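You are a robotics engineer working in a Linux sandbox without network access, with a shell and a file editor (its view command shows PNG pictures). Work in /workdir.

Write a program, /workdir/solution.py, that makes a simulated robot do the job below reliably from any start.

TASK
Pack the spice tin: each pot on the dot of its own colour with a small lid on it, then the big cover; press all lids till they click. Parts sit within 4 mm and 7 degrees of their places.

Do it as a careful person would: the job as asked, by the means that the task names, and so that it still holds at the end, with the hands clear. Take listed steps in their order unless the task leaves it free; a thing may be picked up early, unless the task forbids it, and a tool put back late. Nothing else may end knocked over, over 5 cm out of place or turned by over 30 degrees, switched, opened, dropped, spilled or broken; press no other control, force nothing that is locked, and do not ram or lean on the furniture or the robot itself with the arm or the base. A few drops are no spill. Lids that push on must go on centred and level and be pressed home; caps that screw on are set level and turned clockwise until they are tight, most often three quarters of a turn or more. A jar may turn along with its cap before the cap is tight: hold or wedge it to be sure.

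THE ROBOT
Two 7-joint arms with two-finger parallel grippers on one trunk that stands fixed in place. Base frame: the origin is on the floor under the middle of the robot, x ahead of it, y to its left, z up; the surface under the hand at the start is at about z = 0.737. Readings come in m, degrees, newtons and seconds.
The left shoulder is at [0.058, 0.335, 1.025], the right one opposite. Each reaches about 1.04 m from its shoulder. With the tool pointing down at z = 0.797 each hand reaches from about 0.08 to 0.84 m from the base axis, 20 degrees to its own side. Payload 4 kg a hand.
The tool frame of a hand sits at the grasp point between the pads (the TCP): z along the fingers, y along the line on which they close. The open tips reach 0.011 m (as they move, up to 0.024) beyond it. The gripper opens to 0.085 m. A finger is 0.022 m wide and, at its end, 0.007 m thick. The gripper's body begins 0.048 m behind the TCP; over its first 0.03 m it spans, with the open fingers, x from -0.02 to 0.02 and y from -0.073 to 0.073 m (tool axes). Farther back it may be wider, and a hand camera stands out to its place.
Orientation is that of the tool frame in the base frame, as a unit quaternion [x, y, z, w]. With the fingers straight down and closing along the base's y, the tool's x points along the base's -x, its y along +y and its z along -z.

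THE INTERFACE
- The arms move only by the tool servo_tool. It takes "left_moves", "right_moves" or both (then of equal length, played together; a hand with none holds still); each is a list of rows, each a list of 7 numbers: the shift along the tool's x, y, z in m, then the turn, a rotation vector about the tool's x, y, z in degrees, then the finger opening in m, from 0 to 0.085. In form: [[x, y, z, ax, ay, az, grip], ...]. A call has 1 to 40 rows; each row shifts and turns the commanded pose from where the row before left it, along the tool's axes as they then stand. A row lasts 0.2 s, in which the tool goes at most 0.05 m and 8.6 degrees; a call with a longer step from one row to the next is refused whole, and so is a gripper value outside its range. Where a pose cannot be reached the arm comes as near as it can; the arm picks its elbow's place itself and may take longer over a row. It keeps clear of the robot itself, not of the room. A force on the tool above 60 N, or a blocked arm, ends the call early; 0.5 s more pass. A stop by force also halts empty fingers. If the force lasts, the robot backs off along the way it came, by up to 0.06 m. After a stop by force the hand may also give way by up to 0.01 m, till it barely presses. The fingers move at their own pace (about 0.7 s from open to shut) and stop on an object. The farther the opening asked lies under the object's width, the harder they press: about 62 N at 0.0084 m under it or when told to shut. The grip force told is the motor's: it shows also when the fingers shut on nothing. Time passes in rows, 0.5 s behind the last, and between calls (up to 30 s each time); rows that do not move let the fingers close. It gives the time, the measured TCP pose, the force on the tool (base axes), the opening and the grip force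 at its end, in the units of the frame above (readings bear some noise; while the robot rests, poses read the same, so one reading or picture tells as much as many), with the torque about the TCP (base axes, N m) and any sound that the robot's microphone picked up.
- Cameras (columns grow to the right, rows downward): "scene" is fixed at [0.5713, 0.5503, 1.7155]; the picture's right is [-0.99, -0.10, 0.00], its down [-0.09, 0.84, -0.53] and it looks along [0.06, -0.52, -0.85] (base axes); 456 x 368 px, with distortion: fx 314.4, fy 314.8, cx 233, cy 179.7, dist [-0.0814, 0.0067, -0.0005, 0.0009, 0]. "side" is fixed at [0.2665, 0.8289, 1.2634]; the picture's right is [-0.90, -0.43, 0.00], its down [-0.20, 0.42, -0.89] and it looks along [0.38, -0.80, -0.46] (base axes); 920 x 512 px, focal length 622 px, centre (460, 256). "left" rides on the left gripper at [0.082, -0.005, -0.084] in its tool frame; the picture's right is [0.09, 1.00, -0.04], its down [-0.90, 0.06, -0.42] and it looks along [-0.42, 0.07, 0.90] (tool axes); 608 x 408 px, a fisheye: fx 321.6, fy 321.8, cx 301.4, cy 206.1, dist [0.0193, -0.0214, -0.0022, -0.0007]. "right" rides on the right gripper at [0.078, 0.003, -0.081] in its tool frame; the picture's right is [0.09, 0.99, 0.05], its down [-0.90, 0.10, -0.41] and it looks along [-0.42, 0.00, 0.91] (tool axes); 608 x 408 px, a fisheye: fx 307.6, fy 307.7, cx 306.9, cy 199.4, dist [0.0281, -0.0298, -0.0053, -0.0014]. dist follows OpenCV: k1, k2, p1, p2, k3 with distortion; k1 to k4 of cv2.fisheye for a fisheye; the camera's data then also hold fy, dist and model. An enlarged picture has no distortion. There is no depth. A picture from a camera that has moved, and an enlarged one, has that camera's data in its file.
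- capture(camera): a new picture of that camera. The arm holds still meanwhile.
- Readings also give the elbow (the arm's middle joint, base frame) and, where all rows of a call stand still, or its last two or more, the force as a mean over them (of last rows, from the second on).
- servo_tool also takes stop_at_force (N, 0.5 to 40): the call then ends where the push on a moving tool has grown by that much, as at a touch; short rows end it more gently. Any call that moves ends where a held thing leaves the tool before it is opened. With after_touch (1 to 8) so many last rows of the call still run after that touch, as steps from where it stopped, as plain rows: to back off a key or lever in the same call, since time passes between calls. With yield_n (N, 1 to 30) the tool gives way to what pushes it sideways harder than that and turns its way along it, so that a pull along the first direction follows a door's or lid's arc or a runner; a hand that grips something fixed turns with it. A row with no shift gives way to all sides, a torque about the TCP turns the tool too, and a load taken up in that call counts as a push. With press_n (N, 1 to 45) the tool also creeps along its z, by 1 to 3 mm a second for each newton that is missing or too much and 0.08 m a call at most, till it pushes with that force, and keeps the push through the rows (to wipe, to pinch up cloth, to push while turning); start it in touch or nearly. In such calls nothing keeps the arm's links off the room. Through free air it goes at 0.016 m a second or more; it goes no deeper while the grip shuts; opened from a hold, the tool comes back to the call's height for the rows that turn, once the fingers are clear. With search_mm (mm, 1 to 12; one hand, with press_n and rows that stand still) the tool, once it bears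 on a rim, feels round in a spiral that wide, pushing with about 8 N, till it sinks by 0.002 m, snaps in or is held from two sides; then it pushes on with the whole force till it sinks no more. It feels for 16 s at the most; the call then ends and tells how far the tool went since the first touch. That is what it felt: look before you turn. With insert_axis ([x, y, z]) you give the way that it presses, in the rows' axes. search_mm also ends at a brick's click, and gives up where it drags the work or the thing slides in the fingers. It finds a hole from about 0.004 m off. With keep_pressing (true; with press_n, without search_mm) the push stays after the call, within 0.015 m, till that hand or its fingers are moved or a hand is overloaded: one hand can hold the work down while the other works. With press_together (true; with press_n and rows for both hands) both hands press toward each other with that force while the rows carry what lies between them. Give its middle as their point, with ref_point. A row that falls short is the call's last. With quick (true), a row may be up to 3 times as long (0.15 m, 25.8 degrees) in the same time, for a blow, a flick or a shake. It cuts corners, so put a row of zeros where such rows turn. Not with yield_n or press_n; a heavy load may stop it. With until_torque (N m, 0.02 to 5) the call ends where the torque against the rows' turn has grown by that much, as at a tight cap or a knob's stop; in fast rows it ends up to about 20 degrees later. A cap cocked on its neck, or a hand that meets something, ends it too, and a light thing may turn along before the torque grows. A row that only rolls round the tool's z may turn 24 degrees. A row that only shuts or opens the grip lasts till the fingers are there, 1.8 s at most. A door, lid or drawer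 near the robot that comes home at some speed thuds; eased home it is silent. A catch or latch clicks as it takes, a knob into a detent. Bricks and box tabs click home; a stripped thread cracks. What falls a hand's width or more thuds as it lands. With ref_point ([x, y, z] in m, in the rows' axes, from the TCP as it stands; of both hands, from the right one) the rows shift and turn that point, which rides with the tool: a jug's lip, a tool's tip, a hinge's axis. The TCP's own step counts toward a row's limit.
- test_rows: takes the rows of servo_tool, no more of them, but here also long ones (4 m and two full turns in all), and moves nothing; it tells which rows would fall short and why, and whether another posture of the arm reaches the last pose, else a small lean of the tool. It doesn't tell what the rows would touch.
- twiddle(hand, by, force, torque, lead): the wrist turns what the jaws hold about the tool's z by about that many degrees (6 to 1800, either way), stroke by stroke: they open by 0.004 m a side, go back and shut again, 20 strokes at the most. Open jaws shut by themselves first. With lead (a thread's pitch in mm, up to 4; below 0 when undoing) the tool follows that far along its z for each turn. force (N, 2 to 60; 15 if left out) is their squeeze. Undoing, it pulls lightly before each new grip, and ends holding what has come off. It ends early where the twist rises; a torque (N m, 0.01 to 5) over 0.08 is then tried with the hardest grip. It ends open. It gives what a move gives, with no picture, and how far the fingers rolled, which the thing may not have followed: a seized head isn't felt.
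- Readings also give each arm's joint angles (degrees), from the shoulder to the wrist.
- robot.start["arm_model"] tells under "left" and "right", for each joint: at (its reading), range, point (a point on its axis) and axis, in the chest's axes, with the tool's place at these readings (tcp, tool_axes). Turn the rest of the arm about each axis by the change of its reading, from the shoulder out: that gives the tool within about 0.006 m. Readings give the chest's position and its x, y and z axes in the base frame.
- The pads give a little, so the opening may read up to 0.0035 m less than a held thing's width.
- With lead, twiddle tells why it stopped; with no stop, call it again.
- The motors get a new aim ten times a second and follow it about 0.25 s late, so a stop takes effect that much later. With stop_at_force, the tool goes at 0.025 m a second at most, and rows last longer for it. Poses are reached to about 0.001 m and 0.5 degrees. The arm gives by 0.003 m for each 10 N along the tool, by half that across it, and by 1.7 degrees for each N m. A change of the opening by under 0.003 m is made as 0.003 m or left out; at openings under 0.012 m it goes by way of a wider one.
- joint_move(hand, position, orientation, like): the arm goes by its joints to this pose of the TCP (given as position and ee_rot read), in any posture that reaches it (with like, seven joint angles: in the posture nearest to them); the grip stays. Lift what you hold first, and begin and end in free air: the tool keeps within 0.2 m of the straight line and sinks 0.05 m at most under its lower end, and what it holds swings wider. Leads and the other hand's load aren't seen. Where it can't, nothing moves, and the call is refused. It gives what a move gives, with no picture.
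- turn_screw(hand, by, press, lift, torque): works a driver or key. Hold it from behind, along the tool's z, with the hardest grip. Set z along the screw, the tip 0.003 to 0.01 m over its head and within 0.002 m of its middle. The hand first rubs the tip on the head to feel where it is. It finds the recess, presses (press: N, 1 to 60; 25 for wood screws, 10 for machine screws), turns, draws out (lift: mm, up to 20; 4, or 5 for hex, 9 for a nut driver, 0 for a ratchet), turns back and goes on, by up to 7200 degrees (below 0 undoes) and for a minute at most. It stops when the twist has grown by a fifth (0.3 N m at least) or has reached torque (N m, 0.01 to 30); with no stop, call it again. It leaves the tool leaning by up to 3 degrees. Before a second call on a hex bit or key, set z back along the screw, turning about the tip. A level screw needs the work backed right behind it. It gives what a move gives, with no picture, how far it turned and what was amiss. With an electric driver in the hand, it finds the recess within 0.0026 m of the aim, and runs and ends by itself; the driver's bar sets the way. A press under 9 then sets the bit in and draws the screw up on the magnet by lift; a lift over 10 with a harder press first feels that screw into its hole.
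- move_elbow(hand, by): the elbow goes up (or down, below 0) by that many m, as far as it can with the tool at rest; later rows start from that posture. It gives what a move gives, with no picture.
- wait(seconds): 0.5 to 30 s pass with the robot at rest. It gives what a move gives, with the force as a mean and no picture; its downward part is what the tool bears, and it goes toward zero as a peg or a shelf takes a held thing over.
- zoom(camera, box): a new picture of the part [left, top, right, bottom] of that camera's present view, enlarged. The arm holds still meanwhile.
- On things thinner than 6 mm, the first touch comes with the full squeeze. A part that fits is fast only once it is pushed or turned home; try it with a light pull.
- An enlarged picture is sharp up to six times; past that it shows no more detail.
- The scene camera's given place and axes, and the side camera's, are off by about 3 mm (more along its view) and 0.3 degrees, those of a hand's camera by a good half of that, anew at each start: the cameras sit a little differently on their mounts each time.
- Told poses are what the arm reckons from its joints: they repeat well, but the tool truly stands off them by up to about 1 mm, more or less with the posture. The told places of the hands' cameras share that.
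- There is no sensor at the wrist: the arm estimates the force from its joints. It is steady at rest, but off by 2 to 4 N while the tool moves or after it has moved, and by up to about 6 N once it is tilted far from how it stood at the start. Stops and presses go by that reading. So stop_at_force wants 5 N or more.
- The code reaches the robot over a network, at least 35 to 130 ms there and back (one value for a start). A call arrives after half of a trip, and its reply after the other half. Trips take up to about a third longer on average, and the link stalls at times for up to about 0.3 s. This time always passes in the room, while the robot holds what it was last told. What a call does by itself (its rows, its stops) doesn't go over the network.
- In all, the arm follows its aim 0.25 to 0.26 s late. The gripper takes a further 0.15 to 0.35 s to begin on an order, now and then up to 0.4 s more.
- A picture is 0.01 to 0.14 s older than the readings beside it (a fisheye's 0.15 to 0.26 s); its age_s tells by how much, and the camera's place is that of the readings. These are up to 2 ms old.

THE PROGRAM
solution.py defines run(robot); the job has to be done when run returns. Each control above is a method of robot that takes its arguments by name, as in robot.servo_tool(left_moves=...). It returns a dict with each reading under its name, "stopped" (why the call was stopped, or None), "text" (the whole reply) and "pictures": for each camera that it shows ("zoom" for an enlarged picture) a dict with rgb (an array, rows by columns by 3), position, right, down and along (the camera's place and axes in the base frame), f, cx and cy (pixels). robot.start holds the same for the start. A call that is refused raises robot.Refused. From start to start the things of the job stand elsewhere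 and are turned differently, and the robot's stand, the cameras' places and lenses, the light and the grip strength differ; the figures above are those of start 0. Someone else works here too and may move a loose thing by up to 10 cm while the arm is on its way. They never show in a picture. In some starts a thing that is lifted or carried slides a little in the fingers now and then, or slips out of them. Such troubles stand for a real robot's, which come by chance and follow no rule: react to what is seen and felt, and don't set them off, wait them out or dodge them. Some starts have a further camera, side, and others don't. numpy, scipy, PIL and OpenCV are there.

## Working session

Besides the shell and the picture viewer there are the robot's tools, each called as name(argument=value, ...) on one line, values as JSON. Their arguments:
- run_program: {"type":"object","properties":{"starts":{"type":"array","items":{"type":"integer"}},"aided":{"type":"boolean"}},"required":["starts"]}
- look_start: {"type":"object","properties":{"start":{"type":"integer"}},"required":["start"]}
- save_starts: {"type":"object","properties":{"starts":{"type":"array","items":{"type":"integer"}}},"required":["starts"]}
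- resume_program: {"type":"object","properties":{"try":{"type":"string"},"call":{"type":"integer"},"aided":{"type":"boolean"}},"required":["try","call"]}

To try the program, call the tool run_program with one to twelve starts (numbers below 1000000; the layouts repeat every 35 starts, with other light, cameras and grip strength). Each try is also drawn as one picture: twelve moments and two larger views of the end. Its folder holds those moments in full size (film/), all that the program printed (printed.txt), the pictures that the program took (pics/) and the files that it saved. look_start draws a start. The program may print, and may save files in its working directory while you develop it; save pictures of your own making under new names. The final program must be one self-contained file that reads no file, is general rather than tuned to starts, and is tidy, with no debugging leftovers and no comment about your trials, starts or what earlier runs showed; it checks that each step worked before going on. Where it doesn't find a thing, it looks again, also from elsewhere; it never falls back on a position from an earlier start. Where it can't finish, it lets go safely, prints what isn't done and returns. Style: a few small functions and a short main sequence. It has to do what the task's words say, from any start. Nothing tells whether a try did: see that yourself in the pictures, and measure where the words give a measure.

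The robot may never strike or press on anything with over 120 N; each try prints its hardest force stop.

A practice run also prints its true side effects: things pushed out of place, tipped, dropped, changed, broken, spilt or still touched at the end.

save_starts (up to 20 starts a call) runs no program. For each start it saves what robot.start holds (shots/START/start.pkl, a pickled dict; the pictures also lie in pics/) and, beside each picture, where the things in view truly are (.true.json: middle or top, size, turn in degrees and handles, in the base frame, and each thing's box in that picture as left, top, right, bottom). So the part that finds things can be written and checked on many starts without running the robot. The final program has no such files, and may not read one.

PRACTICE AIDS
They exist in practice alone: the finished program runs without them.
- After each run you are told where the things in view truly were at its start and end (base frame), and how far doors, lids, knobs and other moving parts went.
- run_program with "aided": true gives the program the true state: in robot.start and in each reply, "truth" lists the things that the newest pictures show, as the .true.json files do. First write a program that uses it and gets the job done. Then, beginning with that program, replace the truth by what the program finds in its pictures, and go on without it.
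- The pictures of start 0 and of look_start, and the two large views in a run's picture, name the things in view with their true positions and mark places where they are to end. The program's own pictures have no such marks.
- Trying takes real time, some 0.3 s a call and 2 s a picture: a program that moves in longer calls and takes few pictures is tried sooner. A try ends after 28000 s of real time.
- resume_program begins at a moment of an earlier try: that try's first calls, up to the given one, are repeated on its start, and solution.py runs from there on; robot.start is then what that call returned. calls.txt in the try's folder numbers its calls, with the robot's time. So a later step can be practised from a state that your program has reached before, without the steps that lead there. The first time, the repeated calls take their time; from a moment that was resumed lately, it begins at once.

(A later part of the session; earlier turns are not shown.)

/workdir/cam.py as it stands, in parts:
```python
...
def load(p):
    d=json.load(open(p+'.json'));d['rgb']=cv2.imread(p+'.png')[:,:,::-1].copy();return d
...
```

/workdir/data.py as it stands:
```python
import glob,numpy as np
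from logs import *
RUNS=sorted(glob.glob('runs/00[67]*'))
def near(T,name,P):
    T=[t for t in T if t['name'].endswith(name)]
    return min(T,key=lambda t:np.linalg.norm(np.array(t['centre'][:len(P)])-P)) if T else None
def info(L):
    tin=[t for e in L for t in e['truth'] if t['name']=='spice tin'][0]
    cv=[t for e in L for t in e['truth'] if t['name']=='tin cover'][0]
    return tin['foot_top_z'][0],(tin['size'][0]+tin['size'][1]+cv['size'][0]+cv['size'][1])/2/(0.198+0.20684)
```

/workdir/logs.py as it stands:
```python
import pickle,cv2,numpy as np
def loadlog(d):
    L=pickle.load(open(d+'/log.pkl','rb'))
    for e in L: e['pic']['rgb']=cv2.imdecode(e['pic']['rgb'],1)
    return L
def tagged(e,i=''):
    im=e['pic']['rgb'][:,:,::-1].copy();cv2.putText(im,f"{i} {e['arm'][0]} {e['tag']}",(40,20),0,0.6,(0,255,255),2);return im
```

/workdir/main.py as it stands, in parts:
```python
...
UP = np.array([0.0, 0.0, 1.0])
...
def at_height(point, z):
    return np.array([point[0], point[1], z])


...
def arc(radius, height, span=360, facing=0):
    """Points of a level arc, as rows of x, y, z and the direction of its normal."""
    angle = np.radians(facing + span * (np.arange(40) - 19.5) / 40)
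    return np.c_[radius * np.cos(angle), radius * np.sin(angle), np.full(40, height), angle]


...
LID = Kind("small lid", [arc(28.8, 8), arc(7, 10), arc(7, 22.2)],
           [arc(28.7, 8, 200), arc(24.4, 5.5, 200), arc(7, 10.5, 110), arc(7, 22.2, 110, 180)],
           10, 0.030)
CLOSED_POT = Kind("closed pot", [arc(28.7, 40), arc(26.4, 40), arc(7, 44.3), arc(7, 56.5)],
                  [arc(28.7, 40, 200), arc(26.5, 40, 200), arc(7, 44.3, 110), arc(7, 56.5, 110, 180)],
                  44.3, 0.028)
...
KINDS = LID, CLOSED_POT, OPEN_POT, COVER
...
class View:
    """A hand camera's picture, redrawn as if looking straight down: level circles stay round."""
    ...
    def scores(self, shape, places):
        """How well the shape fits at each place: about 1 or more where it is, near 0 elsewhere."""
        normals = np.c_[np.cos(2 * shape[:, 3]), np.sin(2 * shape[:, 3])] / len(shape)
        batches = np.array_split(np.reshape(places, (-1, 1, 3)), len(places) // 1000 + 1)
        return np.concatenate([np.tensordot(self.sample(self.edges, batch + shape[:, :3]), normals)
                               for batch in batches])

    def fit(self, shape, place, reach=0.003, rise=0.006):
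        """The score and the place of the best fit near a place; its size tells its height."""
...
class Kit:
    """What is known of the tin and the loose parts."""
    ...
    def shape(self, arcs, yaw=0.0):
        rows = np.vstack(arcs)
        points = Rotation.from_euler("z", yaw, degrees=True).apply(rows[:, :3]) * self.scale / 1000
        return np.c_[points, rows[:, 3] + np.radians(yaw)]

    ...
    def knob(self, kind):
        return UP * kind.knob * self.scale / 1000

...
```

run_program(starts=[9,44,102,108,110,111], aided=true)

```text
start 9: the program ran to its end; ended at 499 s after 293 calls; force stops 0; side effects: none; picture: runs/013_start9/film.png
truly, at the start (base frame, m): spice tin middle [0.7, 0.043, 0.782], turned -177.0 degrees; turmeric pot middle [0.656, -0.246, 0.773], turned -34.0 degrees; chilli pot middle [0.578, -0.345, 0.773], turned 21.0 degrees; coriander pot middle [0.583, -0.226, 0.773], turned 137.0 degrees; mustard pot middle [0.752, -0.223, 0.773], turned 42.0 degrees; salt pot middle [0.657, -0.131, 0.773], turned -78.0 degrees; cumin pot middle [0.744, -0.323, 0.773], turned 97.0 degrees; lentil pot middle [0.659, -0.335, 0.773], turned -34.0 degrees; pot lid middle [0.417, 0.271, 0.76], turned 133.0 degrees; pot lid middle [0.735, -0.148, 0.765], turned -34.0 degrees; pot lid middle [0.583, 0.443, 0.765], turned -105.0 degrees; pot lid middle [0.573, 0.351, 0.765], turned -172.0 degrees; pot lid middle [0.44, -0.243, 0.76], turned 146.0 degrees; pot lid middle [0.671, 0.426, 0.765], turned 111.0 degrees; pot lid middle [0.763, 0.413, 0.765], turned -128.0 degrees; tin cover middle [0.707, 0.281, 0.772], turned -77.0 degrees
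truly, at the end (base frame, m): spice tin middle [0.702, 0.042, 0.782], turned -177.0 degrees; turmeric pot middle [0.702, 0.043, 0.773], turned -11.0 degrees; chilli pot middle [0.643, 0.039, 0.773], turned 55.0 degrees; coriander pot middle [0.675, -0.012, 0.773], turned 154.0 degrees; mustard pot middle [0.736, -0.008, 0.773], turned 59.0 degrees; salt pot middle [0.763, 0.045, 0.773], turned -62.0 degrees; cumin pot middle [0.73, 0.096, 0.773], turned 128.0 degrees; lentil pot middle [0.67, 0.093, 0.773], turned 2.0 degrees; pot lid middle [0.763, 0.045, 0.797], turned 124.0 degrees; pot lid middle [0.73, 0.096, 0.797], turned -17.0 degrees; pot lid middle [0.643, 0.039, 0.797], turned -162.0 degrees; pot lid middle [0.67, 0.093, 0.797], turned 150.0 degrees; pot lid middle [0.702, 0.043, 0.797], turned 163.0 degrees; pot lid middle [0.675, -0.012, 0.797], turned 57.0 degrees; pot lid middle [0.736, -0.008, 0.797], turned 176.0 degrees; tin cover middle [0.702, 0.042, 0.822], turned -97.0 degrees
115  -1  58   1] []
  MOVEERR [-1.4 -2.1  0.7]
The tin is packed and all lids have clicked.
                                                                                                                                                                                                                                                                                                                                                                                                                                                                                                                                                                                                                                                                                                                                                                                                                                                                                                                                                                                                                                                                                                                                                                                                                                                                                                                                         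                                                                                                                                                                                                                                                                                                                                                                                                                                                                                                                                                                                                                                                                                                                                                                                                                                                                                                                                                                                                                                                   TROUBLES [] OFF [1.0, 0.5, 1.3, 0.5, 0.5, 1.0, 1.5] LID [25, 25, 25, 25, 25, 25, 25] COVER 0.0 41.9 TILT []

start 44: the program ran to its end; ended at 491 s after 273 calls; force stops 0; side effects: none; picture: runs/013_start44/film.png
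truly, at the start (base frame, m): spice tin middle [0.7, 0.043, 0.782], turned -177.0 degrees; turmeric pot middle [0.656, -0.246, 0.773], turned -34.0 degrees; chilli pot middle [0.578, -0.345, 0.773], turned 21.0 degrees; coriander pot middle [0.583, -0.226, 0.773], turned 137.0 degrees; mustard pot middle [0.752, -0.223, 0.773], turned 42.0 degrees; salt pot middle [0.657, -0.131, 0.773], turned -78.0 degrees; cumin pot middle [0.744, -0.323, 0.773], turned 97.0 degrees; lentil pot middle [0.659, -0.335, 0.773], turned -34.0 degrees; pot lid middle [0.417, 0.271, 0.76], turned 133.0 degrees; pot lid middle [0.735, -0.148, 0.765], turned -34.0 degrees; pot lid middle [0.583, 0.443, 0.765], turned -105.0 degrees; pot lid middle [0.573, 0.351, 0.765], turned -172.0 degrees; pot lid middle [0.44, -0.243, 0.76], turned 146.0 degrees; pot lid middle [0.671, 0.426, 0.765], turned 111.0 degrees; pot lid middle [0.763, 0.413, 0.765], turned -128.0 degrees; tin cover middle [0.707, 0.281, 0.772], turned -77.0 degrees
truly, at the end (base frame, m): spice tin middle [0.701, 0.043, 0.782], turned -177.0 degrees; turmeric pot middle [0.701, 0.042, 0.773], turned -12.0 degrees; chilli pot middle [0.641, 0.039, 0.773], turned 54.0 degrees; coriander pot middle [0.675, -0.011, 0.773], turned 154.0 degrees; mustard pot middle [0.735, -0.008, 0.773], turned 59.0 degrees; salt pot middle [0.762, 0.045, 0.773], turned -62.0 degrees; cumin pot middle [0.728, 0.096, 0.773], turned 129.0 degrees; lentil pot middle [0.668, 0.093, 0.773], turned 1.0 degrees; pot lid middle [0.762, 0.045, 0.797], turned 121.0 degrees; pot lid middle [0.728, 0.096, 0.797], turned -17.0 degrees; pot lid middle [0.641, 0.039, 0.797], turned -160.0 degrees; pot lid middle [0.668, 0.093, 0.797], turned 146.0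 degrees; pot lid middle [0.701, 0.042, 0.797], turned 163.0 degrees; pot lid middle [0.675, -0.011, 0.797], turned 56.0 degrees; pot lid middle [0.735, -0.008, 0.797], turned 177.0 degrees; tin cover middle [0.701, 0.043, 0.822], turned -97.0 degrees
['stops so far: 1']
  MOVEERR [-0.  -0.1  1.1]
The tin is packed and all lids have clicked.
                                                                                                                                                                                                                                                                                                                                                                                                                                                                                                                                                                                                                                                                                                                                                                                                                                                                                                                                                                                                                                                                                                                                                                                                                                                                                                                                                                                                                                                                                                                                                                                                                                                                                                                                                                                                                                                                                                                                                                                                                                                                                                                                        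                                                                                                                                                                                                                                                    TROUBLES [] OFF [1.0, 1.5, 1.0, 1.3, 1.1, 0.8, 1.0] LID [25, 25, 25, 25, 25, 25, 25] COVER 0.0 41.9 TILT []

start 102: the program ran to its end; ended at 551 s after 339 calls; force stops 0; side effects: none; picture: runs/013_start102/film.png
truly, at the start (base frame, m): spice tin middle [0.58, -0.067, 0.781], turned -99.0 degrees; turmeric pot middle [0.58, 0.21, 0.772], turned -138.0 degrees; chilli pot middle [0.549, 0.145, 0.772], turned 4.0 degrees; coriander pot middle [0.759, 0.12, 0.772], turned 137.0 degrees; mustard pot middle [0.653, 0.238, 0.772], turned 107.0 degrees; salt pot middle [0.639, 0.115, 0.772], turned 96.0 degrees; cumin pot middle [0.689, 0.328, 0.772], turned -137.0 degrees; lentil pot middle [0.744, 0.205, 0.772], turned 178.0 degrees; pot lid middle [0.406, 0.156, 0.759], turned -91.0 degrees; pot lid middle [0.799, 0.301, 0.763], turned -68.0 degrees; pot lid middle [0.543, -0.268, 0.763], turned -59.0 degrees; pot lid middle [0.524, -0.355, 0.763], turned 65.0 degrees; pot lid middle [0.433, -0.334, 0.759], turned -59.0 degrees; pot lid middle [0.612, -0.282, 0.763], turned -94.0 degrees; pot lid middle [0.726, -0.271, 0.763], turned 4.0 degrees; tin cover middle [0.659, -0.419, 0.771], turned -35.0 degrees
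truly, at the end (base frame, m): spice tin middle [0.581, -0.067, 0.781], turned -99.0 degrees; turmeric pot middle [0.581, -0.066, 0.772], turned -162.0 degrees; chilli pot middle [0.572, -0.127, 0.772], turned -18.0 degrees; coriander pot middle [0.628, -0.105, 0.772], turned 116.0 degrees; mustard pot middle [0.637, -0.044, 0.772], turned 83.0 degrees; salt pot middle [0.591, -0.006, 0.772], turned 85.0 degrees; cumin pot middle [0.534, -0.028, 0.772], turned -174.0 degrees; lentil pot middle [0.525, -0.089, 0.772], turned 146.0 degrees; pot lid middle [0.581, -0.066, 0.797], turned -101.0 degrees; pot lid middle [0.637, -0.044, 0.797], turned -98.0 degrees; pot lid middle [0.591, -0.006, 0.797], turned -1.0 degrees; pot lid middle [0.572, -0.127, 0.797], turned 89.0 degrees; pot lid middle [0.534, -0.028, 0.797], turned -46.0 degrees; pot lid middle [0.525, -0.089, 0.797], turned -47.0 degrees; pot lid middle [0.628, -0.105, 0.797], turned 56.0 degrees; tin cover middle [0.581, -0.067, 0.822], turned 0.0 degrees
ed and all lids have clicked.
                                                                                                                                                                                                                                                                                                                                                                                                                                                                                                                                                                                                                                                                                                                                                                                                                                                                                                                                                                                                                                                                                                                                                                                                                                                                                                                                                                                        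                                                                                                                                                                                                                                                                                                                                                                                                                                                                                                                                                                                                                                                                                                                                                                                                                                                                                                                                                                                                    TROUBLES ['a part is not in sight', 'the touch came at the wrong height'] OFF [1.0, 0.8, 1.6, 0.7, 0.8, 1.2, 0.8] LID [26, 26, 26, 26, 26, 26, 26] COVER 0.0 42.5 TILT []

start 108: the program ran to its end; ended at 439 s after 258 calls; force stops 0; side effects: none; picture: runs/013_start108/film.png
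truly, at the start (base frame, m): spice tin middle [0.678, 0.0, 0.768], turned -78.0 degrees; turmeric pot middle [0.729, 0.372, 0.76], turned -1.0 degrees; chilli pot middle [0.719, 0.297, 0.76], turned 67.0 degrees; coriander pot middle [0.568, 0.216, 0.76], turned -105.0 degrees; mustard pot middle [0.833, 0.236, 0.76], turned -141.0 degrees; salt pot middle [0.685, 0.186, 0.76], turned 30.0 degrees; cumin pot middle [0.622, 0.33, 0.76], turned 104.0 degrees; lentil pot middle [0.783, 0.163, 0.76], turned 162.0 degrees; pot lid middle [0.517, 0.316, 0.747], turned 53.0 degrees; pot lid middle [0.866, 0.319, 0.751], turned -126.0 degrees; pot lid middle [0.576, -0.184, 0.751], turned -33.0 degrees; pot lid middle [0.589, -0.284, 0.751], turned -42.0 degrees; pot lid middle [0.423, -0.314, 0.747], turned -157.0 degrees; pot lid middle [0.646, -0.164, 0.751], turned 144.0 degrees; pot lid middle [0.76, -0.154, 0.751], turned -124.0 degrees; tin cover middle [0.737, -0.305, 0.759], turned 127.0 degrees
truly, at the end (base frame, m): spice tin middle [0.677, 0.001, 0.768], turned -77.0 degrees; turmeric pot middle [0.676, 0.001, 0.76], turned -32.0 degrees; chilli pot middle [0.689, -0.057, 0.76], turned 38.0 degrees; coriander pot middle [0.734, -0.017, 0.76], turned -127.0 degrees; mustard pot middle [0.72, 0.041, 0.76], turned -158.0 degrees; salt pot middle [0.663, 0.059, 0.76], turned 19.0 degrees; cumin pot middle [0.62, 0.019, 0.76], turned 75.0 degrees; lentil pot middle [0.633, -0.039, 0.76], turned 142.0 degrees; pot lid middle [0.676, 0.001, 0.784], turned 18.0 degrees; pot lid middle [0.62, 0.019, 0.784], turned -154.0 degrees; pot lid middle [0.72, 0.041, 0.784], turned -12.0 degrees; pot lid middle [0.633, -0.039, 0.784], turned 13.0 degrees; pot lid middle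 [0.734, -0.017, 0.784], turned -136.0 degrees; pot lid middle [0.663, 0.059, 0.784], turned 160.0 degrees; pot lid middle [0.689, -0.057, 0.784], turned -74.0 degrees; tin cover middle [0.677, 0.001, 0.809], turned 153.0 degrees
114  -1  58   2] []
  MOVEERR [-0.4  1.1  0.3]
The tin is packed and all lids have clicked.
                                                                                                                                                                                                                                                                                                                                                                                                                                                                                                                                                                                                                                                                                                                                                                                                                                                                                                                                                                                                                                                                                                                                                                                                                                                                                                                                                                                                                                                                                                                                                                                                                                                                                                                                                                                                                                                                                                                                                                                                                                                                                                                                                              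                                                                                                                                                                                                                              TROUBLES [] OFF [1.0, 0.6, 1.2, 0.7, 0.6, 0.9, 1.6] LID [25, 25, 25, 25, 25, 25, 25] COVER 0.0 43.4 TILT []

start 110: the program ran to its end; ended at 552 s after 329 calls; force stops 0; side effects: none; picture: runs/013_start110/film.png
truly, at the start (base frame, m): spice tin middle [0.694, 0.001, 0.782], turned 171.0 degrees; turmeric pot middle [0.75, 0.274, 0.773], turned 129.0 degrees; chilli pot middle [0.568, 0.3, 0.773], turned 140.0 degrees; coriander pot middle [0.634, 0.176, 0.773], turned -104.0 degrees; mustard pot middle [0.723, 0.184, 0.773], turned 124.0 degrees; salt pot middle [0.54, 0.225, 0.773], turned -44.0 degrees; cumin pot middle [0.678, 0.397, 0.773], turned -156.0 degrees; lentil pot middle [0.646, 0.281, 0.773], turned 160.0 degrees; pot lid middle [0.596, 0.38, 0.764], turned -33.0 degrees; pot lid middle [0.749, 0.359, 0.764], turned -146.0 degrees; pot lid middle [0.561, -0.222, 0.764], turned -9.0 degrees; pot lid middle [0.562, -0.306, 0.764], turned -140.0 degrees; pot lid middle [0.5, -0.379, 0.76], turned -122.0 degrees; pot lid middle [0.653, -0.2, 0.764], turned -18.0 degrees; pot lid middle [0.75, -0.182, 0.764], turned -173.0 degrees; tin cover middle [0.76, -0.326, 0.772], turned -153.0 degrees
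truly, at the end (base frame, m): spice tin middle [0.695, 0.001, 0.782], turned 171.0 degrees; turmeric pot middle [0.695, 0.0, 0.773], turned 107.0 degrees; chilli pot middle [0.632, 0.01, 0.773], turned 113.0 degrees; coriander pot middle [0.655, -0.049, 0.773], turned -121.0 degrees; mustard pot middle [0.718, -0.059, 0.773], turned 107.0 degrees; salt pot middle [0.757, -0.008, 0.773], turned -68.0 degrees; cumin pot middle [0.734, 0.05, 0.773], turned 176.0 degrees; lentil pot middle [0.672, 0.059, 0.773], turned 141.0 degrees; pot lid middle [0.695, 0.0, 0.799], turned -65.0 degrees; pot lid middle [0.734, 0.05, 0.799], turned -170.0 degrees; pot lid middle [0.672, 0.059, 0.799], turned 35.0 degrees; pot lid middle [0.655, -0.049, 0.799], turned -105.0 degrees; pot lid middle [0.757, -0.008, 0.799], turned -92.0 degrees; pot lid middle [0.632, 0.01, 0.799], turned 11.0 degrees; pot lid middle [0.718, -0.059, 0.799], turned -142.0 degrees; tin cover middle [0.695, 0.001, 0.825], turned -123.0 degrees
 1.   0. ]
The tin is packed and all lids have clicked.
                                                                                                                                                                                                                                                                                                                                                                                                                                                                                                                                                                                                                                                                                                                                                                                                                                                                                                                                                                                                                                                                                                                                                                                                                                                                                                                                                                         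                                                                                                                                                                                                                                                                                                                                                                                                                                                                                                                                                                                                                                                                                                                                                                                                                                                                                                                                                                                                                   TROUBLES ['the touch came at the wrong height'] OFF [1.0, 0.7, 0.8, 1.2, 1.0, 1.3, 1.0] LID [26, 26, 26, 26, 26, 26, 26] COVER 0.0 43.0 TILT []

start 111: the program ran to its end; ended at 458 s after 283 calls; force stops 0; side effects: none; picture: runs/013_start111/film.png
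truly, at the start (base frame, m): spice tin middle [0.611, 0.093, 0.783], turned 111.0 degrees; turmeric pot middle [0.652, 0.273, 0.773], turned -125.0 degrees; chilli pot middle [0.553, 0.411, 0.773], turned 5.0 degrees; coriander pot middle [0.784, 0.38, 0.773], turned -47.0 degrees; mustard pot middle [0.783, 0.262, 0.773], turned -174.0 degrees; salt pot middle [0.644, 0.491, 0.773], turned -39.0 degrees; cumin pot middle [0.644, 0.385, 0.773], turned 3.0 degrees; lentil pot middle [0.568, 0.256, 0.773], turned -165.0 degrees; pot lid middle [0.489, 0.324, 0.762], turned -87.0 degrees; pot lid middle [0.748, 0.474, 0.763], turned -25.0 degrees; pot lid middle [0.541, -0.15, 0.763], turned 162.0 degrees; pot lid middle [0.585, -0.238, 0.763], turned -97.0 degrees; pot lid middle [0.435, -0.342, 0.76], turned 0.0 degrees; pot lid middle [0.623, -0.104, 0.763], turned 165.0 degrees; pot lid middle [0.732, -0.059, 0.763], turned -108.0 degrees; tin cover middle [0.749, -0.21, 0.772], turned -81.0 degrees
truly, at the end (base frame, m): spice tin middle [0.611, 0.094, 0.783], turned 111.0 degrees; turmeric pot middle [0.611, 0.094, 0.773], turned -143.0 degrees; chilli pot middle [0.587, 0.156, 0.773], turned -22.0 degrees; coriander pot middle [0.545, 0.104, 0.773], turned -77.0 degrees; mustard pot middle [0.57, 0.044, 0.773], turned 162.0 degrees; salt pot middle [0.635, 0.034, 0.773], turned -82.0 degrees; cumin pot middle [0.676, 0.084, 0.773], turned -23.0 degrees; lentil pot middle [0.653, 0.146, 0.773], turned -174.0 degrees; pot lid middle [0.611, 0.094, 0.8], turned -108.0 degrees; pot lid middle [0.653, 0.146, 0.8], turned -53.0 degrees; pot lid middle [0.676, 0.084, 0.8], turned -173.0 degrees; pot lid middle [0.57, 0.044, 0.8], turned -41.0 degrees; pot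 lid middle [0.545, 0.104, 0.8], turned 76.0 degrees; pot lid middle [0.587, 0.156, 0.8], turned -169.0 degrees; pot lid middle [0.635, 0.034, 0.8], turned -106.0 degrees; tin cover middle [0.611, 0.094, 0.827], turned -54.0 degrees
['stops so far: 2']
  MOVEERR [ 1.8 -1.3 -0.9]
The tin is packed and all lids have clicked.
                                                                                                                                                                                                                                                                                                                                                                                                                                                                                                                                                                                                                                                                                                                                                                                                                                                                                                                                                                                                                                                                                                                                                                                                                                                                                                                                                                                                                                                                                                                                                                                                                                                                                                                                                                                                                                                                                                                                                                                                                                                                                                                                                           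                                                                                                                                                                                                                                 TROUBLES [] OFF [0.0, 0.8, 1.5, 1.7, 0.4, 0.8, 0.5] LID [26, 26, 26, 26, 26, 26, 26] COVER 0.0 42.3 TILT []
```

```bash
cd /workdir && for s in 102 110; do grep -v MOVEERR runs/013_start$s/printed.txt | grep -B11 -A3 Trouble | cut -c1-160;echo; done; python3 - <<'E'
import re,glob
for f in sorted(glob.glob('runs/013*/printed.txt')):
    print(f[5:-12],' '.join(m.split()[2] for m in re.findall(r'FIT lower .* d=\[(.*?)\]',open(f).read())))
E
grep INHAND runs/006_start9/printed.txt | cut -c1-60
```

```text
===== seat 2
l park>hover>move t=120.7 tip=[0.3812 0.4004 0.9712] h=11 l=5  F=[0.2, -0.3, 0.0] w=0.0288 J=[-21   3  -9 114   1  58   0] []
r grasp>hover>move t=122.5 tip=[ 0.4053 -0.3322  0.8457] h=0 l=5  F=[1.2, -0.4, 1.4] w=0.0304 J=[-15  18 -17 124   9  33  -9] []
  LOOK 21
r grasp>hover>move t=123.9 tip=[ 0.4357 -0.3321  0.8468] h=1 l=5  F=[-1.2, 1.4, 0.6] w=0.0304 J=[-12  21 -16 119  11  36 -10] []
r pass_across>grasp>move t=125.2 tip=[ 0.4349 -0.3315  0.7934] h=1 l=5  F=[0.7, 0.7, 1.3] w=0.0304 J=[-10  28 -12 123  14  25 -13] []
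  LOOK 22
  FIT grasp score=0.05 at=[ 0.4289 -0.3341  0.7427] d=[-6.1 -2.4 -9.4]
r grasp>rise>move t=126.7 tip=[ 0.4354 -0.3316  0.846 ] h=1 l=5  F=[-0.5, 1.3, 1.0] w=0.0304 J=[-13  22 -16 119  10  36  -9] []
r grasp>hover>move t=127.9 tip=[ 0.3986 -0.334   0.8459] h=0 l=5  F=[1.4, 0.5, 1.3] w=0.0304 J=[-15  18 -17 126   9  32  -8] []
  LOOK 23
Trouble: a part is not in sight.
r clear_hands>rise>move t=129.3 tip=[ 0.399  -0.334   0.8797] h=0 l=5  F=[1.1, 1.0, -0.4] w=0.0304 J=[-16  13 -18 123   7  39  -6] []
r park>hover>move t=130.9 tip=[ 0.3798 -0.4005  0.9702] h=-11 l=5  F=[1.3, 1.4, 0.3] w=0.0304 J=[-25   4 -13 113   1  58   0] []
l sweep>hover>move t=132.5 tip=[0.4502 0.3598 0.9597] h=4 l=5  F=[0.8, 0.0, 0.1] w=0.0851 J=[-15  12 -13 105   3  58  -2] []
--
l persist>pack>press t=438.8 tip=[0.7592 0.1188 0.7978] h=-17 l=6 12 F=[2.1, 0.6, 9.4] w=0.0136 J=[15 68 -5 32  5 74 -1] []
l persist>pack>press t=440.2 tip=[0.7597 0.1192 0.7967] h=-17 l=6 22 F=[3.9, 1.0, 19.5] w=0.0136 J=[15 67 -5 34  5 72 -2] ['heard: snap']
l persist>pack>press t=442.4 tip=[0.7599 0.1192 0.7969] h=-17 l=6 2 F=[2.5, 1.1, 2.7] w=0.0136 J=[16 68 -5 31  5 75 -1] []
l lower>rise>move t=444.0 tip=[0.7591 0.119  0.878 ] h=-17 l=6  F=[0.2, 0.2, -2.3] w=0.0136 J=[16 67 -5 19  4 88 -1] []
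l lower>hover>move t=446.4 tip=[ 0.5715 -0.0593  0.8813] h=-38 l=6  F=[0.7, 0.0, -2.5] w=0.0136 J=[33 49 -9 58  7 68 -3] []
  LOOK 67
  FIT lower score=1.20 at=[ 0.5684 -0.0567  0.8296] d=[-3.1  2.6 -9.1]
  TIN 0.8254271973921593 [ 0.5823 -0.0664  0.7492] yaw=21.0 s=0.9625
l pack>lower>move t=448.3 tip=[ 0.6332 -0.1061  0.8796] h=-38 l=6  F=[0.0, 1.1, -1.0] w=0.0136 J=[36 64 -8 27  7 84 -2] []
l pack>lower>touch t=451.9 tip=[ 0.6326 -0.1069  0.8178] h=-38 l=6  F=[-0.4, 0.5, -0.9] w=0.0136 J=[35 65 -8 36  7 74 -2] ['stopped in row 3 (left hand): the fo
  TOUCH lower closed pot [ 0.   0.3 13.5] lean=6
Trouble: the touch came at the wrong height.
l clear_hands>rise>move t=453.2 tip=[ 0.6322 -0.1072  0.8799] h=-38 l=6  F=[0.5, -0.1, -2.7] w=0.0136 J=[36 64 -8 26  7 84 -2] []
l put_down>hover>move t=455.6 tip=[0.7609 0.1189 0.8802] h=-17 l=6  F=[0.3, 0.3, -1.1] w=0.0136 J=[16 69 -5 16  4 91  0] []
l clear_hands>put_down>touch t=460.1 tip=[0.7613 0.1185 0.7969] h=-17 l=6  F=[0.6, -0.6, -0.1] w=0.0136 J=[16 69 -5 30  4 75 -1] ['stopped in row 3 (left hand):

l put_lid_on>grasp>touch t=426.5 tip=[ 0.474  -0.124   0.7592] h=-48 l=11  F=[-1.0, 0.8, 2.1] w=0.0287 J=[ 37  51 -20  82  25  39 -18] ['stopped in row 2 (left 
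  TOUCH grasp small lid [-0.4 -0.1 -1.5] lean=11
l put_lid_on>grasp>move t=427.7 tip=[ 0.4745 -0.1238  0.761 ] h=-48 l=11  F=[-1.5, 1.8, 0.1] w=0.0287 J=[ 36  51 -20  82  24  39 -18] []
l put_lid_on>grasp>grip t=429.3 tip=[ 0.4744 -0.1237  0.761 ] h=-48 l=11  F=[-1.5, 1.8, 0.2] w=0.0139 J=[ 36  51 -20  82  24  39 -18] []
l lower>rise>move t=430.8 tip=[ 0.4739 -0.124   0.8496] h=-48 l=11  F=[-1.3, 2.6, 0.8] w=0.0139 J=[ 35  44 -22  78  21  50 -15] []
l lower>hover>move t=433.8 tip=[0.6555 0.1977 0.8493] h=-13 l=11  F=[-2.1, 0.1, 2.6] w=0.0139 J=[  4  43 -16  79  15  48 -10] []
  LOOK 57
  FIT lower score=1.40 at=[0.6554 0.1968 0.8375] d=[-0.1 -0.9 -1.9]
l put_lid_on>lower>move t=435.4 tip=[0.7218 0.1825 0.8494] h=-13 l=11  F=[-1.1, -0.3, -1.5] w=0.0139 J=[  6  51 -15  61  14  58  -7] []
l put_lid_on>lower>touch t=437.1 tip=[0.7215 0.1825 0.8271] h=-13 l=11  F=[0.1, 0.1, 2.0] w=0.0139 J=[  6  53 -14  63  14  55  -8] ['stopped in row 1 (left hand
  TOUCH lower small lid [-0.3 -0.6 25.7] lean=11
Trouble: the touch came at the wrong height.
l clear_hands>rise>move t=438.5 tip=[0.7216 0.1828 0.8834] h=-13 l=11  F=[-1.4, 0.4, 0.5] w=0.0139 J=[  6  50 -15  58  13  62  -7] []
l put_down>hover>move t=441.5 tip=[ 0.4737 -0.123   0.8824] h=-48 l=11  F=[0.7, 0.8, 1.1] w=0.0139 J=[ 36  42 -22  76  19  54 -12] []
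l clear_hands>put_down>touch t=447.3 tip=[ 0.474  -0.1232  0.761 ] h=-48 l=11  F=[-1.6, 1.4, 3.1] w=0.0139 J=[ 37  51 -19  83  23  38 -17] ['stopped in row 4 (l

013_start102 -3.1 -2.6 -4.3 -3.2 -2.5 -3.4 -3.1 -4. -3.1 -2.6 -1.6 -2.6 -3.4 -9.1 -2.6 -3.1
013_start108 -2.3 -2.6 5.2 4.3 -4.1 -4.4 -3.8 -4.6 -4.3 -5.3 -3.1 -3.1 -2.6 -2.8 2.9
013_start110 -0.8 -1.7 -0.1 -1.9 -0.8 -0.4 -2. -1.9 -2.2 -1.4 -2.3 -1.9 -1.9 -2.3 -2.6 -0.8
013_start111 -1.3 -2.8 -2.6 -2.6 -3.8 -3.8 -3.4 -3.7 -7.9 -7.3 -3.8 -3.8 -5. -6.1 -4.9
013_start44 -0.1 -0.8 -0.1 -1.3 -0.4 -1.9 -0.1 -1.1 -0.8 -0.5 -0.8 -0.8 -0.8 -1.3 -1.9
013_start9 -5.2 -7. -8.3 -8.9 -6.1 -7.4 -6.1 -6.1 -5.6 -5.8 -5.6 -4.9 -6.8 -6.5 -2.6
  INHAND [ 0.3  1.5 10.2] tilt 0 w 0.0132 [0.44, -0.242, 0.7
  INHAND [ 0.5  2.1 10.1] tilt 0 w 0.0132 [0.592, -0.253, 0.
  INHAND [-0.   2.1 10.3] tilt 0 w 0.0132 [0.654, -0.243, 0.
  INHAND [ 0.1  1.5 10.9] tilt 0 w 0.0132 [0.655, -0.244, 0.
  INHAND [0.2 2.  9.6] tilt 0 w 0.0132 [0.613, -0.007, 0.884
  INHAND [ 0.4  1.5 10. ] tilt 0 w 0.0132 [0.699, 0.045, 0.8
  INHAND [ 1.1  1.8 10. ] tilt 0 w 0.0132 [0.735, -0.146, 0.
  INHAND [ 1.8  1.6 11.1] tilt 0 w 0.0132 [0.516, -0.342, 0.
  INHAND [ 1.7  1.8 10.4] tilt 0 w 0.0132 [0.578, -0.344, 0.
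  INHAND [ 2.3  1.3 10.8] tilt 0 w 0.0132 [0.578, -0.344, 0.
  INHAND [ 1.7  1.2 11.2] tilt 1 w 0.0132 [0.614, -0.006, 0.
  INHAND [ 1.8  1.5 10.4] tilt 0 w 0.0132 [0.671, -0.011, 0.
  INHAND [ 0.8 -0.4 11.4] tilt 0 w 0.0132 [0.417, 0.271, 0.7
  INHAND [-0.5 -0.4 11.2] tilt 0 w 0.0132 [0.419, 0.021, 0.7
  INHAND [ 1.2  1.8 10.6] tilt 0 w 0.0132 [0.419, 0.023, 0.7
  INHAND [ 0.6  1.5 11.4] tilt 0 w 0.0132 [0.52, -0.237, 0.8
  INHAND [ 0.3  1.8 10.9] tilt 0 w 0.0132 [0.583, -0.224, 0.
  INHAND [ 0.6  2.  11. ] tilt 0 w 0.0132 [0.583, -0.224, 0.
  INHAND [ 1.4  2.  11.7] tilt 1 w 0.0132 [0.615, -0.006, 0.
  INHAND [ 1.   1.3 10.2] tilt 1 w 0.0132 [0.733, -0.007, 0.
  INHAND [ 0.4 -0.7 10.3] tilt 0 w 0.0132 [0.573, 0.35, 0.76
  INHAND [ 0.2 -0.5 10.1] tilt 1 w 0.0132 [0.42, 0.02, 0.771
  INHAND [ 0.9  2.  10.2] tilt 0 w 0.0132 [0.419, 0.023, 0.7
  INHAND [ 0.4  2.6 10.5] tilt 0 w 0.0132 [0.688, -0.231, 0.
  INHAND [ 0.6  2.4 10.2] tilt 0 w 0.0132 [0.751, -0.22, 0.8
  INHAND [1.  1.9 9.8] tilt 0 w 0.0132 [0.751, -0.221, 0.885
  INHAND [ 1.3  2.6 10.9] tilt 0 w 0.0132 [0.612, -0.005, 0.
  INHAND [ 0.6  1.1 10.4] tilt 0 w 0.0132 [0.759, 0.047, 0.8
  INHAND [ 1.5 -0.5 10.2] tilt 0 w 0.0132 [0.583, 0.443, 0.7
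  INHAND [ 1.  -0.4 10.4] tilt 0 w 0.0132 [0.422, 0.021, 0.7
  INHAND [ 0.5  1.7 10.3] tilt 0 w 0.0137 [0.421, 0.023, 0.7
  INHAND [ 0.7  1.9 10.1] tilt 0 w 0.0137 [0.595, -0.149, 0.
  INHAND [-0.1  1.7 10.5] tilt 0 w 0.0137 [0.656, -0.13, 0.8
  INHAND [ 1.5  1.8 10.6] tilt 0 w 0.0137 [0.656, -0.13, 0.8
  INHAND [0.9 1.5 9.8] tilt 0 w 0.0137 [0.613, -0.006, 0.885
  INHAND [ 1.3  1.3 10.9] tilt 0 w 0.0137 [0.726, 0.099, 0.8
  INHAND [ 2.1 -1.  10.7] tilt 0 w 0.0132 [0.672, 0.426, 0.7
  INHAND [ 1.4 -1.  10.9] tilt 0 w 0.0132 [0.421, 0.02, 0.77
  INHAND [-1.1  1.7 10.8] tilt 0 w 0.0132 [0.415, 0.074, 0.7
  INHAND [ 0.3 -0.3 10.4] tilt 0 w 0.0137 [0.764, 0.412, 0.7
  INHAND [-0.5 -0.2 10.6] tilt 0 w 0.0132 [0.419, 0.021, 0.7
  INHAND [-0.3  2.1 10.6] tilt 0 w 0.0132 [0.418, 0.023, 0.7
  INHAND [-0.8  1.6 11.1] tilt 1 w 0.0132 [0.592, -0.334, 0.
  INHAND [-1.   2.3 10.1] tilt 0 w 0.0132 [0.658, -0.333, 0.
  INHAND [-0.3  1.9 11. ] tilt 1 w 0.0132 [0.659, -0.333, 0.
  INHAND [-0.7  1.5 10.9] tilt 1 w 0.0132 [0.613, -0.008, 0.
  INHAND [-0.2  1.6 12.5] tilt 1 w 0.0132 [0.638, 0.041, 0.8
  INHAND [-0.6 -0.4 18.9] tilt 0 w 0.0245 [0.707, 0.281, 0.7
  INHAND [ 0.  -0.6 18.7] tilt 0 w 0.0245 [0.554, 0.11, 0.87
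  INHAND [-0.7 -0.3 19.7] tilt 0 w 0.0245 [0.699, 0.043, 0.8
```

```bash
cd /workdir && cat > ev9.py <<'E'
from main import *
from data import *
import pickle,sys
np.set_printoptions(precision=1,suppress=True,linewidth=200)
for d in sorted(sum([glob.glob(f'runs/{a}*') for a in sys.argv[1:]],[])):
    L=pickle.load(open(d+'/log.pkl','rb'));A=[]
    for i,e in enumerate(L):
        if e['tag'].startswith('lower') or e['tag']=='pass_across':
            t=near(e['truth'],'cover' if 'cover' in e['tag'] else 'lid',e['tip'])
            o=Rotation.from_euler('z',-e['heading'],degrees=True).apply(t['centre']-e['tip'])*1000
            if t['tilt']>2 or 'cover' in e['tag'] and t['tilt']>1: print(d[5:],i,e['tag'],o,'tilt',t['tilt'],'lean',round(e['tilt']))
            elif 'cover' not in e['tag']: A.append(o)
    print(d[5:],'normal',np.mean(A,0),np.std(A,0))
E
python3 ev9.py 012 013
```

```text
012_start102 normal [-1.2  0.  -0. ] [0.5 0.3 0.3]
012_start103 normal [ 1.9  0.3 -0.2] [0.8 0.4 0.5]
012_start104 normal [-0.3 -0.5 -1.3] [0.7 0.2 1.6]
012_start105 normal [ 1.1 -0.4 -0.9] [1.1 0.5 2.2]
012_start106 normal [-0.1  0.1 -0.5] [0.7 0.3 0.5]
012_start107 normal [-0.5 -0.5 -0.6] [1.4 0.5 0.8]
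012_start108 normal [ 0.7  0.1 -0.4] [2.7 0.3 0.5]
012_start109 normal [ 0.3 -0.7 -0.1] [0.5 0.3 0.6]
013_start102 normal [-1.  -0.1  0.1] [0.5 0.2 0.4]
013_start108 normal [ 0.1  0.1 -0.4] [2.1 0.3 0.6]
013_start110 normal [-1.1  0.5 -0.4] [2.1 0.7 1.1]
013_start111 21 lower small lid [0.9 0.1 1.4] tilt 6 lean 5
013_start111 normal [ 0.8 -0.2 -0.4] [0.7 0.3 1.3]
013_start44 normal [-0.9 -0.  -0.5] [0.6 0.4 0.3]
013_start9 normal [-1.   1.1 -2. ] [0.5 1.1 2.5]
```

```bash
cd /workdir && export OMP_NUM_THREADS=1 OPENBLAS_NUM_THREADS=1 && cat > held.py <<'E'
from main import *
from data import *
import pickle,sys,re
np.set_printoptions(precision=1,suppress=True,linewidth=200)
def cases(pats):
  for d in sorted(sum([glob.glob(f'runs/{a}*') for a in pats],[])):
    L=loadlog(d);k=Kit();k.scale=float(re.search(r'SCALE (\S+)',open(d+'/printed.txt').read()).group(1))
    for i,e in enumerate(L):
        if e['tag'].startswith('lower'):
            kind=[x for x in KINDS if e['tag'].endswith(x.name)][0]
            t=near(e['truth'],{'cover':'cover','small lid':'lid','closed pot':'pot'}[kind.name],e['tip'])
            yield d,i,e,k,kind,at_height(t['centre'],t['centre'][2]-k.scale*{'cover':.01915,'small lid':.0111,'closed pot':.02015}[kind.name])
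if __name__=='__main__':
    R={}
    for d,i,e,k,kind,P in cases(sys.argv[1:]):
        v=View(e['pic']);sc,p=v.fit(k.shape(kind.held,e['heading']),e['tip']-k.knob(kind),0.007,0.009)
        R.setdefault((d,e['arm']),[]).append((i,kind.name,sc,Rotation.from_euler('z',-e['heading'],degrees=True).apply(p-P)*1000,Rotation.from_euler('z',-e['heading'],degrees=True).apply(P-e['tip']+k.knob(kind))*1000))
    for key,r in R.items():
        m=np.median([x[3] for x in r],0);print(key,m)
        for x in r:
            if np.abs(x[3]-m).max()>1.8 or np.abs(x[4]).max()>4: print('    ',x[0],x[1],round(x[2],2),'err',x[3]-m,'true offset',x[4])
E
python3 held.py 012 013
```

```text
('runs/012_start102', 'left') [ 0.4  0.2 -2.6]
     56 small lid 1.22 err [1.4 0.  1.8] true offset [-2.   0.1 -1.1]
     73 closed pot 1.17 err [-3.2 -0.3 -4.9] true offset [-1.4  0.2 -1.6]
('runs/012_start102', 'right') [ 0.2  2.3 -1.3]
('runs/012_start103', 'left') [-1.5 -2.4 -0.3]
('runs/012_start103', 'right') [-2.9 -0.5 -0.6]
('runs/012_start104', 'left') [0.3 1.4 0.5]
     18 small lid 1.27 err [ 0.4 -0.1  0.6] true offset [-0.2 -0.4 -5.5]
     19 closed pot 1.31 err [-0.6 -0.  -0.9] true offset [-0.1 -0.6 -5.7]
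     33 small lid 1.19 err [0.2 0.2 0.5] true offset [-0.  -0.5 -4.1]
     34 closed pot 1.39 err [-0.7  0.   0. ] true offset [ 0.2 -0.6 -4.3]
('runs/012_start104', 'right') [-1.7  1.4  0.9]
     51 cover 1.3 err [0. 0. 0.] true offset [ 1.8  0.3 -5.2]
('runs/012_start105', 'left') [-2.   0.6 -1.8]
     55 small lid 1.6 err [0.7 0.4 0.5] true offset [ 2.4 -0.8 -7.2]
     56 closed pot 1.5 err [-0.5  0.4 -0.2] true offset [ 3.1 -0.3 -7.5]
('runs/012_start105', 'right') [-0.4  2.7  3.2]
('runs/012_start106', 'left') [-0.2 -0.5 -1.2]
('runs/012_start106', 'right') [0.  1.2 0.6]
('runs/012_start107', 'left') [-0.8  2.6 -1.6]
('runs/012_start107', 'right') [2.2 3.4 2.9]
     19 closed pot 1.22 err [-0.5 -0.  -1.9] true offset [-2.3  0.3 -1.8]
('runs/012_start108', 'left') [-1.4  0.1 -2.8]
('runs/012_start108', 'right') [3.  2.2 5.7]
('runs/012_start109', 'left') [-0.7  0.7 -1.5]
('runs/012_start109', 'right') [0.1 3.7 0.7]
('runs/013_start102', 'left') [ 0.6  0.4 -2.4]
     67 closed pot 1.2 err [-3.3  0.5 -5.6] true offset [-1.4 -0.7 -1.1]
('runs/013_start102', 'right') [ 0.4  2.7 -0.6]
     82 cover 1.09 err [ 0.2 -0.5  1.7] true offset [-1.5  0.1 -4.2]
('runs/013_start108', 'left') [-1.3  0.1 -1.8]
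('runs/013_start108', 'right') [3.4 2.2 6.5]
     21 closed pot 1.37 err [ 0.5  0.1 -0.5] true offset [-4.6  0.2 -1.8]
('runs/013_start110', 'left') [-0.4 -1.5 -0.5]
('runs/013_start110', 'right') [3.1 2.8 2.8]
     19 closed pot 1.15 err [-0.1  0.4 -2.4] true offset [-4.2 -0.8 -2.3]
('runs/013_start111', 'left') [-0.6 -0.2 -2.4]
     44 small lid 1.36 err [-1.1 -0.  -1. ] true offset [ 1.  -0.4 -4.5]
     45 closed pot 1.45 err [0.5 0.  0.4] true offset [-0.5 -0.3 -5.3]
('runs/013_start111', 'right') [-0.7  0.6  0.3]
     62 cover 1.0 err [0. 0. 0.] true offset [ 0.8 -0.3 -5.2]
('runs/013_start44', 'right') [1.2 2.6 0.9]
('runs/013_start44', 'left') [0.3 1.3 1.2]
('runs/013_start9', 'right') [ 0.7  1.1 -3.5]
('runs/013_start9', 'left') [0.9 1.3 1.4]
     18 small lid 1.45 err [ 0.1 -0.   0.3] true offset [ -1.6  -0.6 -10. ]
     19 closed pot 1.22 err [ 0.   0.  -0.9] true offset [-1.9 -0.7 -9.4]
```

```bash
cd /workdir && export OMP_NUM_THREADS=1 OPENBLAS_NUM_THREADS=1 && cat > sh2.py <<'E'
from held import *
ims=[]
for d,i,e,k,kind,P in cases(['013_start102']):
    if i in(67,19):
        v=View(e['pic']);sh=k.shape(kind.held,e['heading'])
        sc,p=v.fit(sh,e['tip']-k.knob(kind),0.007,0.009)
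        sc2,p2=v.fit(sh,P+[0,0,-.002],0.002,0.001);print(i,sc,sc2,(p2-P)*1000)
        for q in (p,p2): print([round(float(v.scores(k.shape([a],e['heading']),q)[0]),2) for a in kind.held])
        def px(pts): r=pts-v.eye;return v.HALF-v.FOCAL*r[...,:2]/r[...,2:]
        c=px(p2+.04*UP).astype(int);o=c-120
        im=cv2.resize(v.rgb[o[1]:o[1]+240,o[0]:o[0]+240,::-1].clip(0,255).astype(np.uint8),None,fx=3,fy=3,interpolation=cv2.INTER_CUBIC)
        for q,col in((p,(0,0,255)),(p2,(0,255,0))):
            for u in px(q+sh[::3,:3]): cv2.circle(im,tuple(int(a) for a in (u-o+.5)*3),1,col,-1)
        ims.append(im)
cv2.imwrite('v/held102.png',np.hstack(ims))
E
python3 sh2.py
```

```text
19 1.2745150455946463 1.2753950757531172 [ 0.8 -0.  -1.9]
[1.18, 1.02, 1.53, 1.36]
[1.17, 1.01, 1.55, 1.37]
67 1.1969729532169664 1.1578707047338053 [ 1.5  0.1 -2.3]
[0.79, 1.04, 1.5, 1.46]
[1.06, 0.77, 1.39, 1.4]
```

View /workdir/v/held102.png

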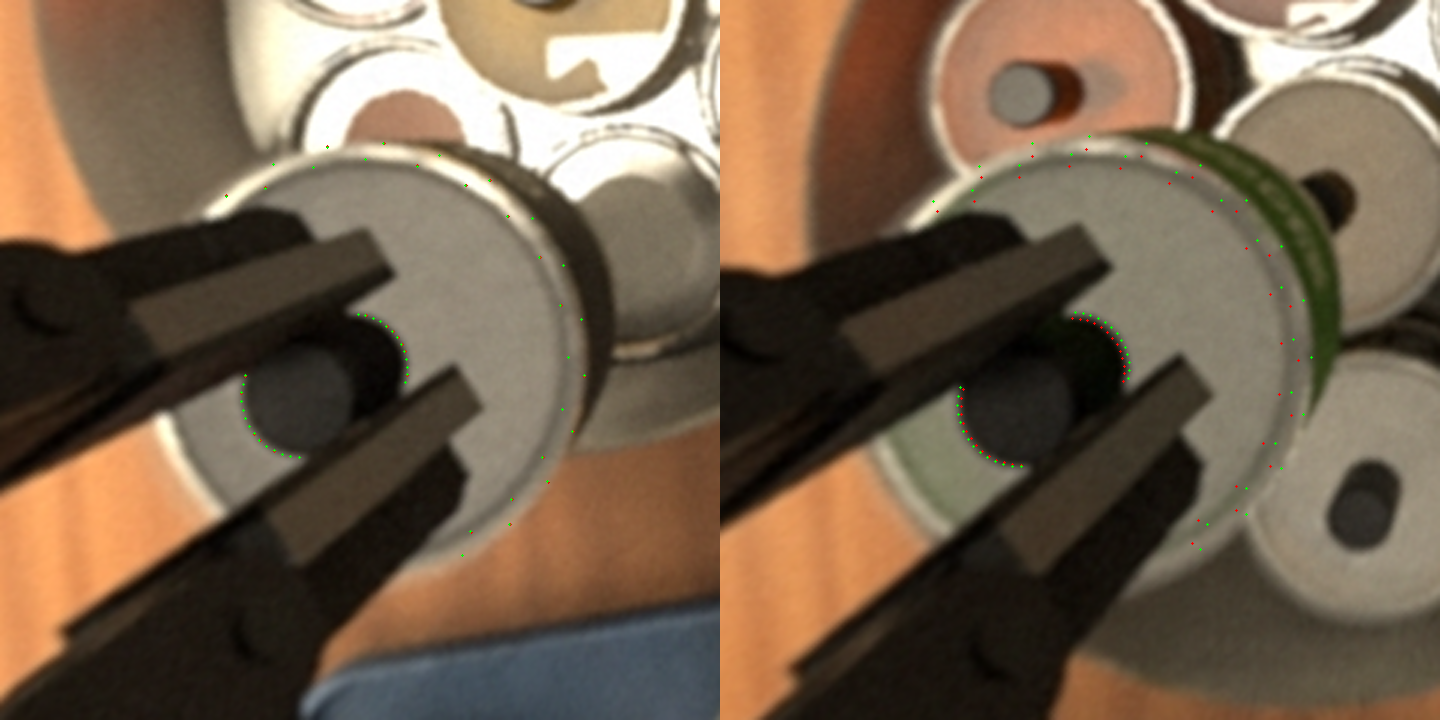

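```bash
cd /workdir && export OMP_NUM_THREADS=1 OPENBLAS_NUM_THREADS=1 && cat > tune.py <<'E'
from held import *
C=[];R={}
for d,i,e,k,kind,P in cases(['012','013']):
    v=View(e['pic']);v.rgb=None;sc,p=v.fit(k.shape(kind.held,e['heading']),e['tip']-k.knob(kind),0.007,0.009)
    R.setdefault((d,e['arm']),[]).append(Rotation.from_quat(e['pose'][1]).inv().apply(p-P))
    if kind.name==sys.argv[1]: C.append([d,i,dict(e,pic=None),k,kind,P,v])
for c in C: c[5]=c[5]+Rotation.from_quat(c[2]['pose'][1]).apply(np.median(R[c[0],c[2]['arm']],0))
def profile(f,vals):
    for x in vals:
        s=[v.scores(k.shape([f(x)],e['heading']),P)[0] for d,i,e,k,kind,P,v in C];print(f'{x:.1f}:{np.mean(s):.2f}',end=' ')
    print()
def test(name,arcs,rise=.014):
    E=[];M=[];S=[]
    for d,i,e,k,kind,P,v in C:
        sh=k.shape(arcs,e['heading']);sc,p=v.fit(sh,e['tip']-k.knob(kind),0.008,rise)
        sight=(v.eye-P)/(v.eye-P)[2]
        good=v.fit(sh,P,.002,.0005)[0];bad=max(v.fit(sh,P+z*sight,.003,0)[0] for z in(-.012,-.009,-.007,.007,.009,.012))
        E.append(Rotation.from_euler('z',-e['heading'],degrees=True).apply(p-P)*1000);M.append(good-bad);S.append(sc)
    E=np.array(E);print(name,'mean',E.mean(0),'sd',np.round(E.std(0)*10),'max',np.abs(E).max(0),'margin',100*np.sort(M)[[0,1,2,len(M)//2]],'score',100*np.sort(S)[[0,len(M)//2]])
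if sys.argv[1]=='closed pot':
    profile(lambda r:arc(r,40,200),np.arange(22,31,.5));profile(lambda r:arc(r,0,50),np.arange(24,34,.5))
    H=CLOSED_POT.held
    test('cur',H)
    for r in(27,28.5): test(f'foot{r}',H+[arc(r,0,50)])
    test('plug',H+[arc(24.6,40,200)])
    test('both',H+[arc(24.6,40,200),arc(28.5,0,50)])
else:
    profile(lambda r:arc(r,8,200),np.arange(22,31,.5))
    test('cur',LID.held)
E
python3 tune.py "closed pot" > t1.txt & python3 tune.py "small lid"; wait; cat t1.txt
```

```text
22.0:0.12 22.5:0.15 23.0:0.18 23.5:0.25 24.0:0.44 24.5:0.74 25.0:0.87 25.5:0.67 26.0:0.40 26.5:0.24 27.0:0.17 27.5:0.26 28.0:0.63 28.5:1.02 29.0:1.07 29.5:0.79 30.0:0.42 30.5:0.16 
cur mean [ 0. -0.  0.] sd [4. 3. 5.] max [1.3 0.7 1.6] margin [ 9.8 14.9 15.1 29.3] score [100.5 133.6]
22.0:0.10 22.5:0.15 23.0:0.19 23.5:0.28 24.0:0.47 24.5:0.72 25.0:0.81 25.5:0.71 26.0:0.71 26.5:0.88 27.0:0.85 27.5:0.69 28.0:0.78 28.5:1.02 29.0:1.04 29.5:0.80 30.0:0.50 30.5:0.30 
24.0:0.94 24.5:0.90 25.0:0.71 25.5:0.43 26.0:0.17 26.5:0.02 27.0:-0.06 27.5:-0.10 28.0:-0.10 28.5:-0.10 29.0:-0.10 29.5:-0.10 30.0:-0.11 30.5:-0.11 31.0:-0.11 31.5:-0.10 32.0:-0.10 32.5:-0.10 33.0:-0.10 33.5:-0.09 
cur mean [-0.1 -0.  -0.3] sd [ 7.  3. 14.] max [3.5 0.8 9.1] margin [-4.1  0.2  1.9 19.1] score [114.2 133. ]
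foot27 mean [-2.8 -0.  -4.7] sd [19.  4. 30.] max [5.5 1.1 9.8] margin [-27.9 -20.  -19.7  -4.3] score [ 94.6 110.9]
foot28.5 mean [-1.1 -0.  -2. ] sd [20.  3. 35.] max [6.9 1.1 9.6] margin [-26.  -12.3 -11.   10.4] score [ 83.6 104.1]
plug mean [0.2 0.  0.2] sd [4. 3. 6.] max [1.  0.8 1.8] margin [ 5.4 10.6 12.6 24.9] score [107.2 122.8]
both mean [ 0.   0.  -0.1] sd [ 9.  3. 18.] max [4.2 0.8 9.4] margin [-11.9  -2.9   0.5  19.2] score [ 81.4 101.2]
```

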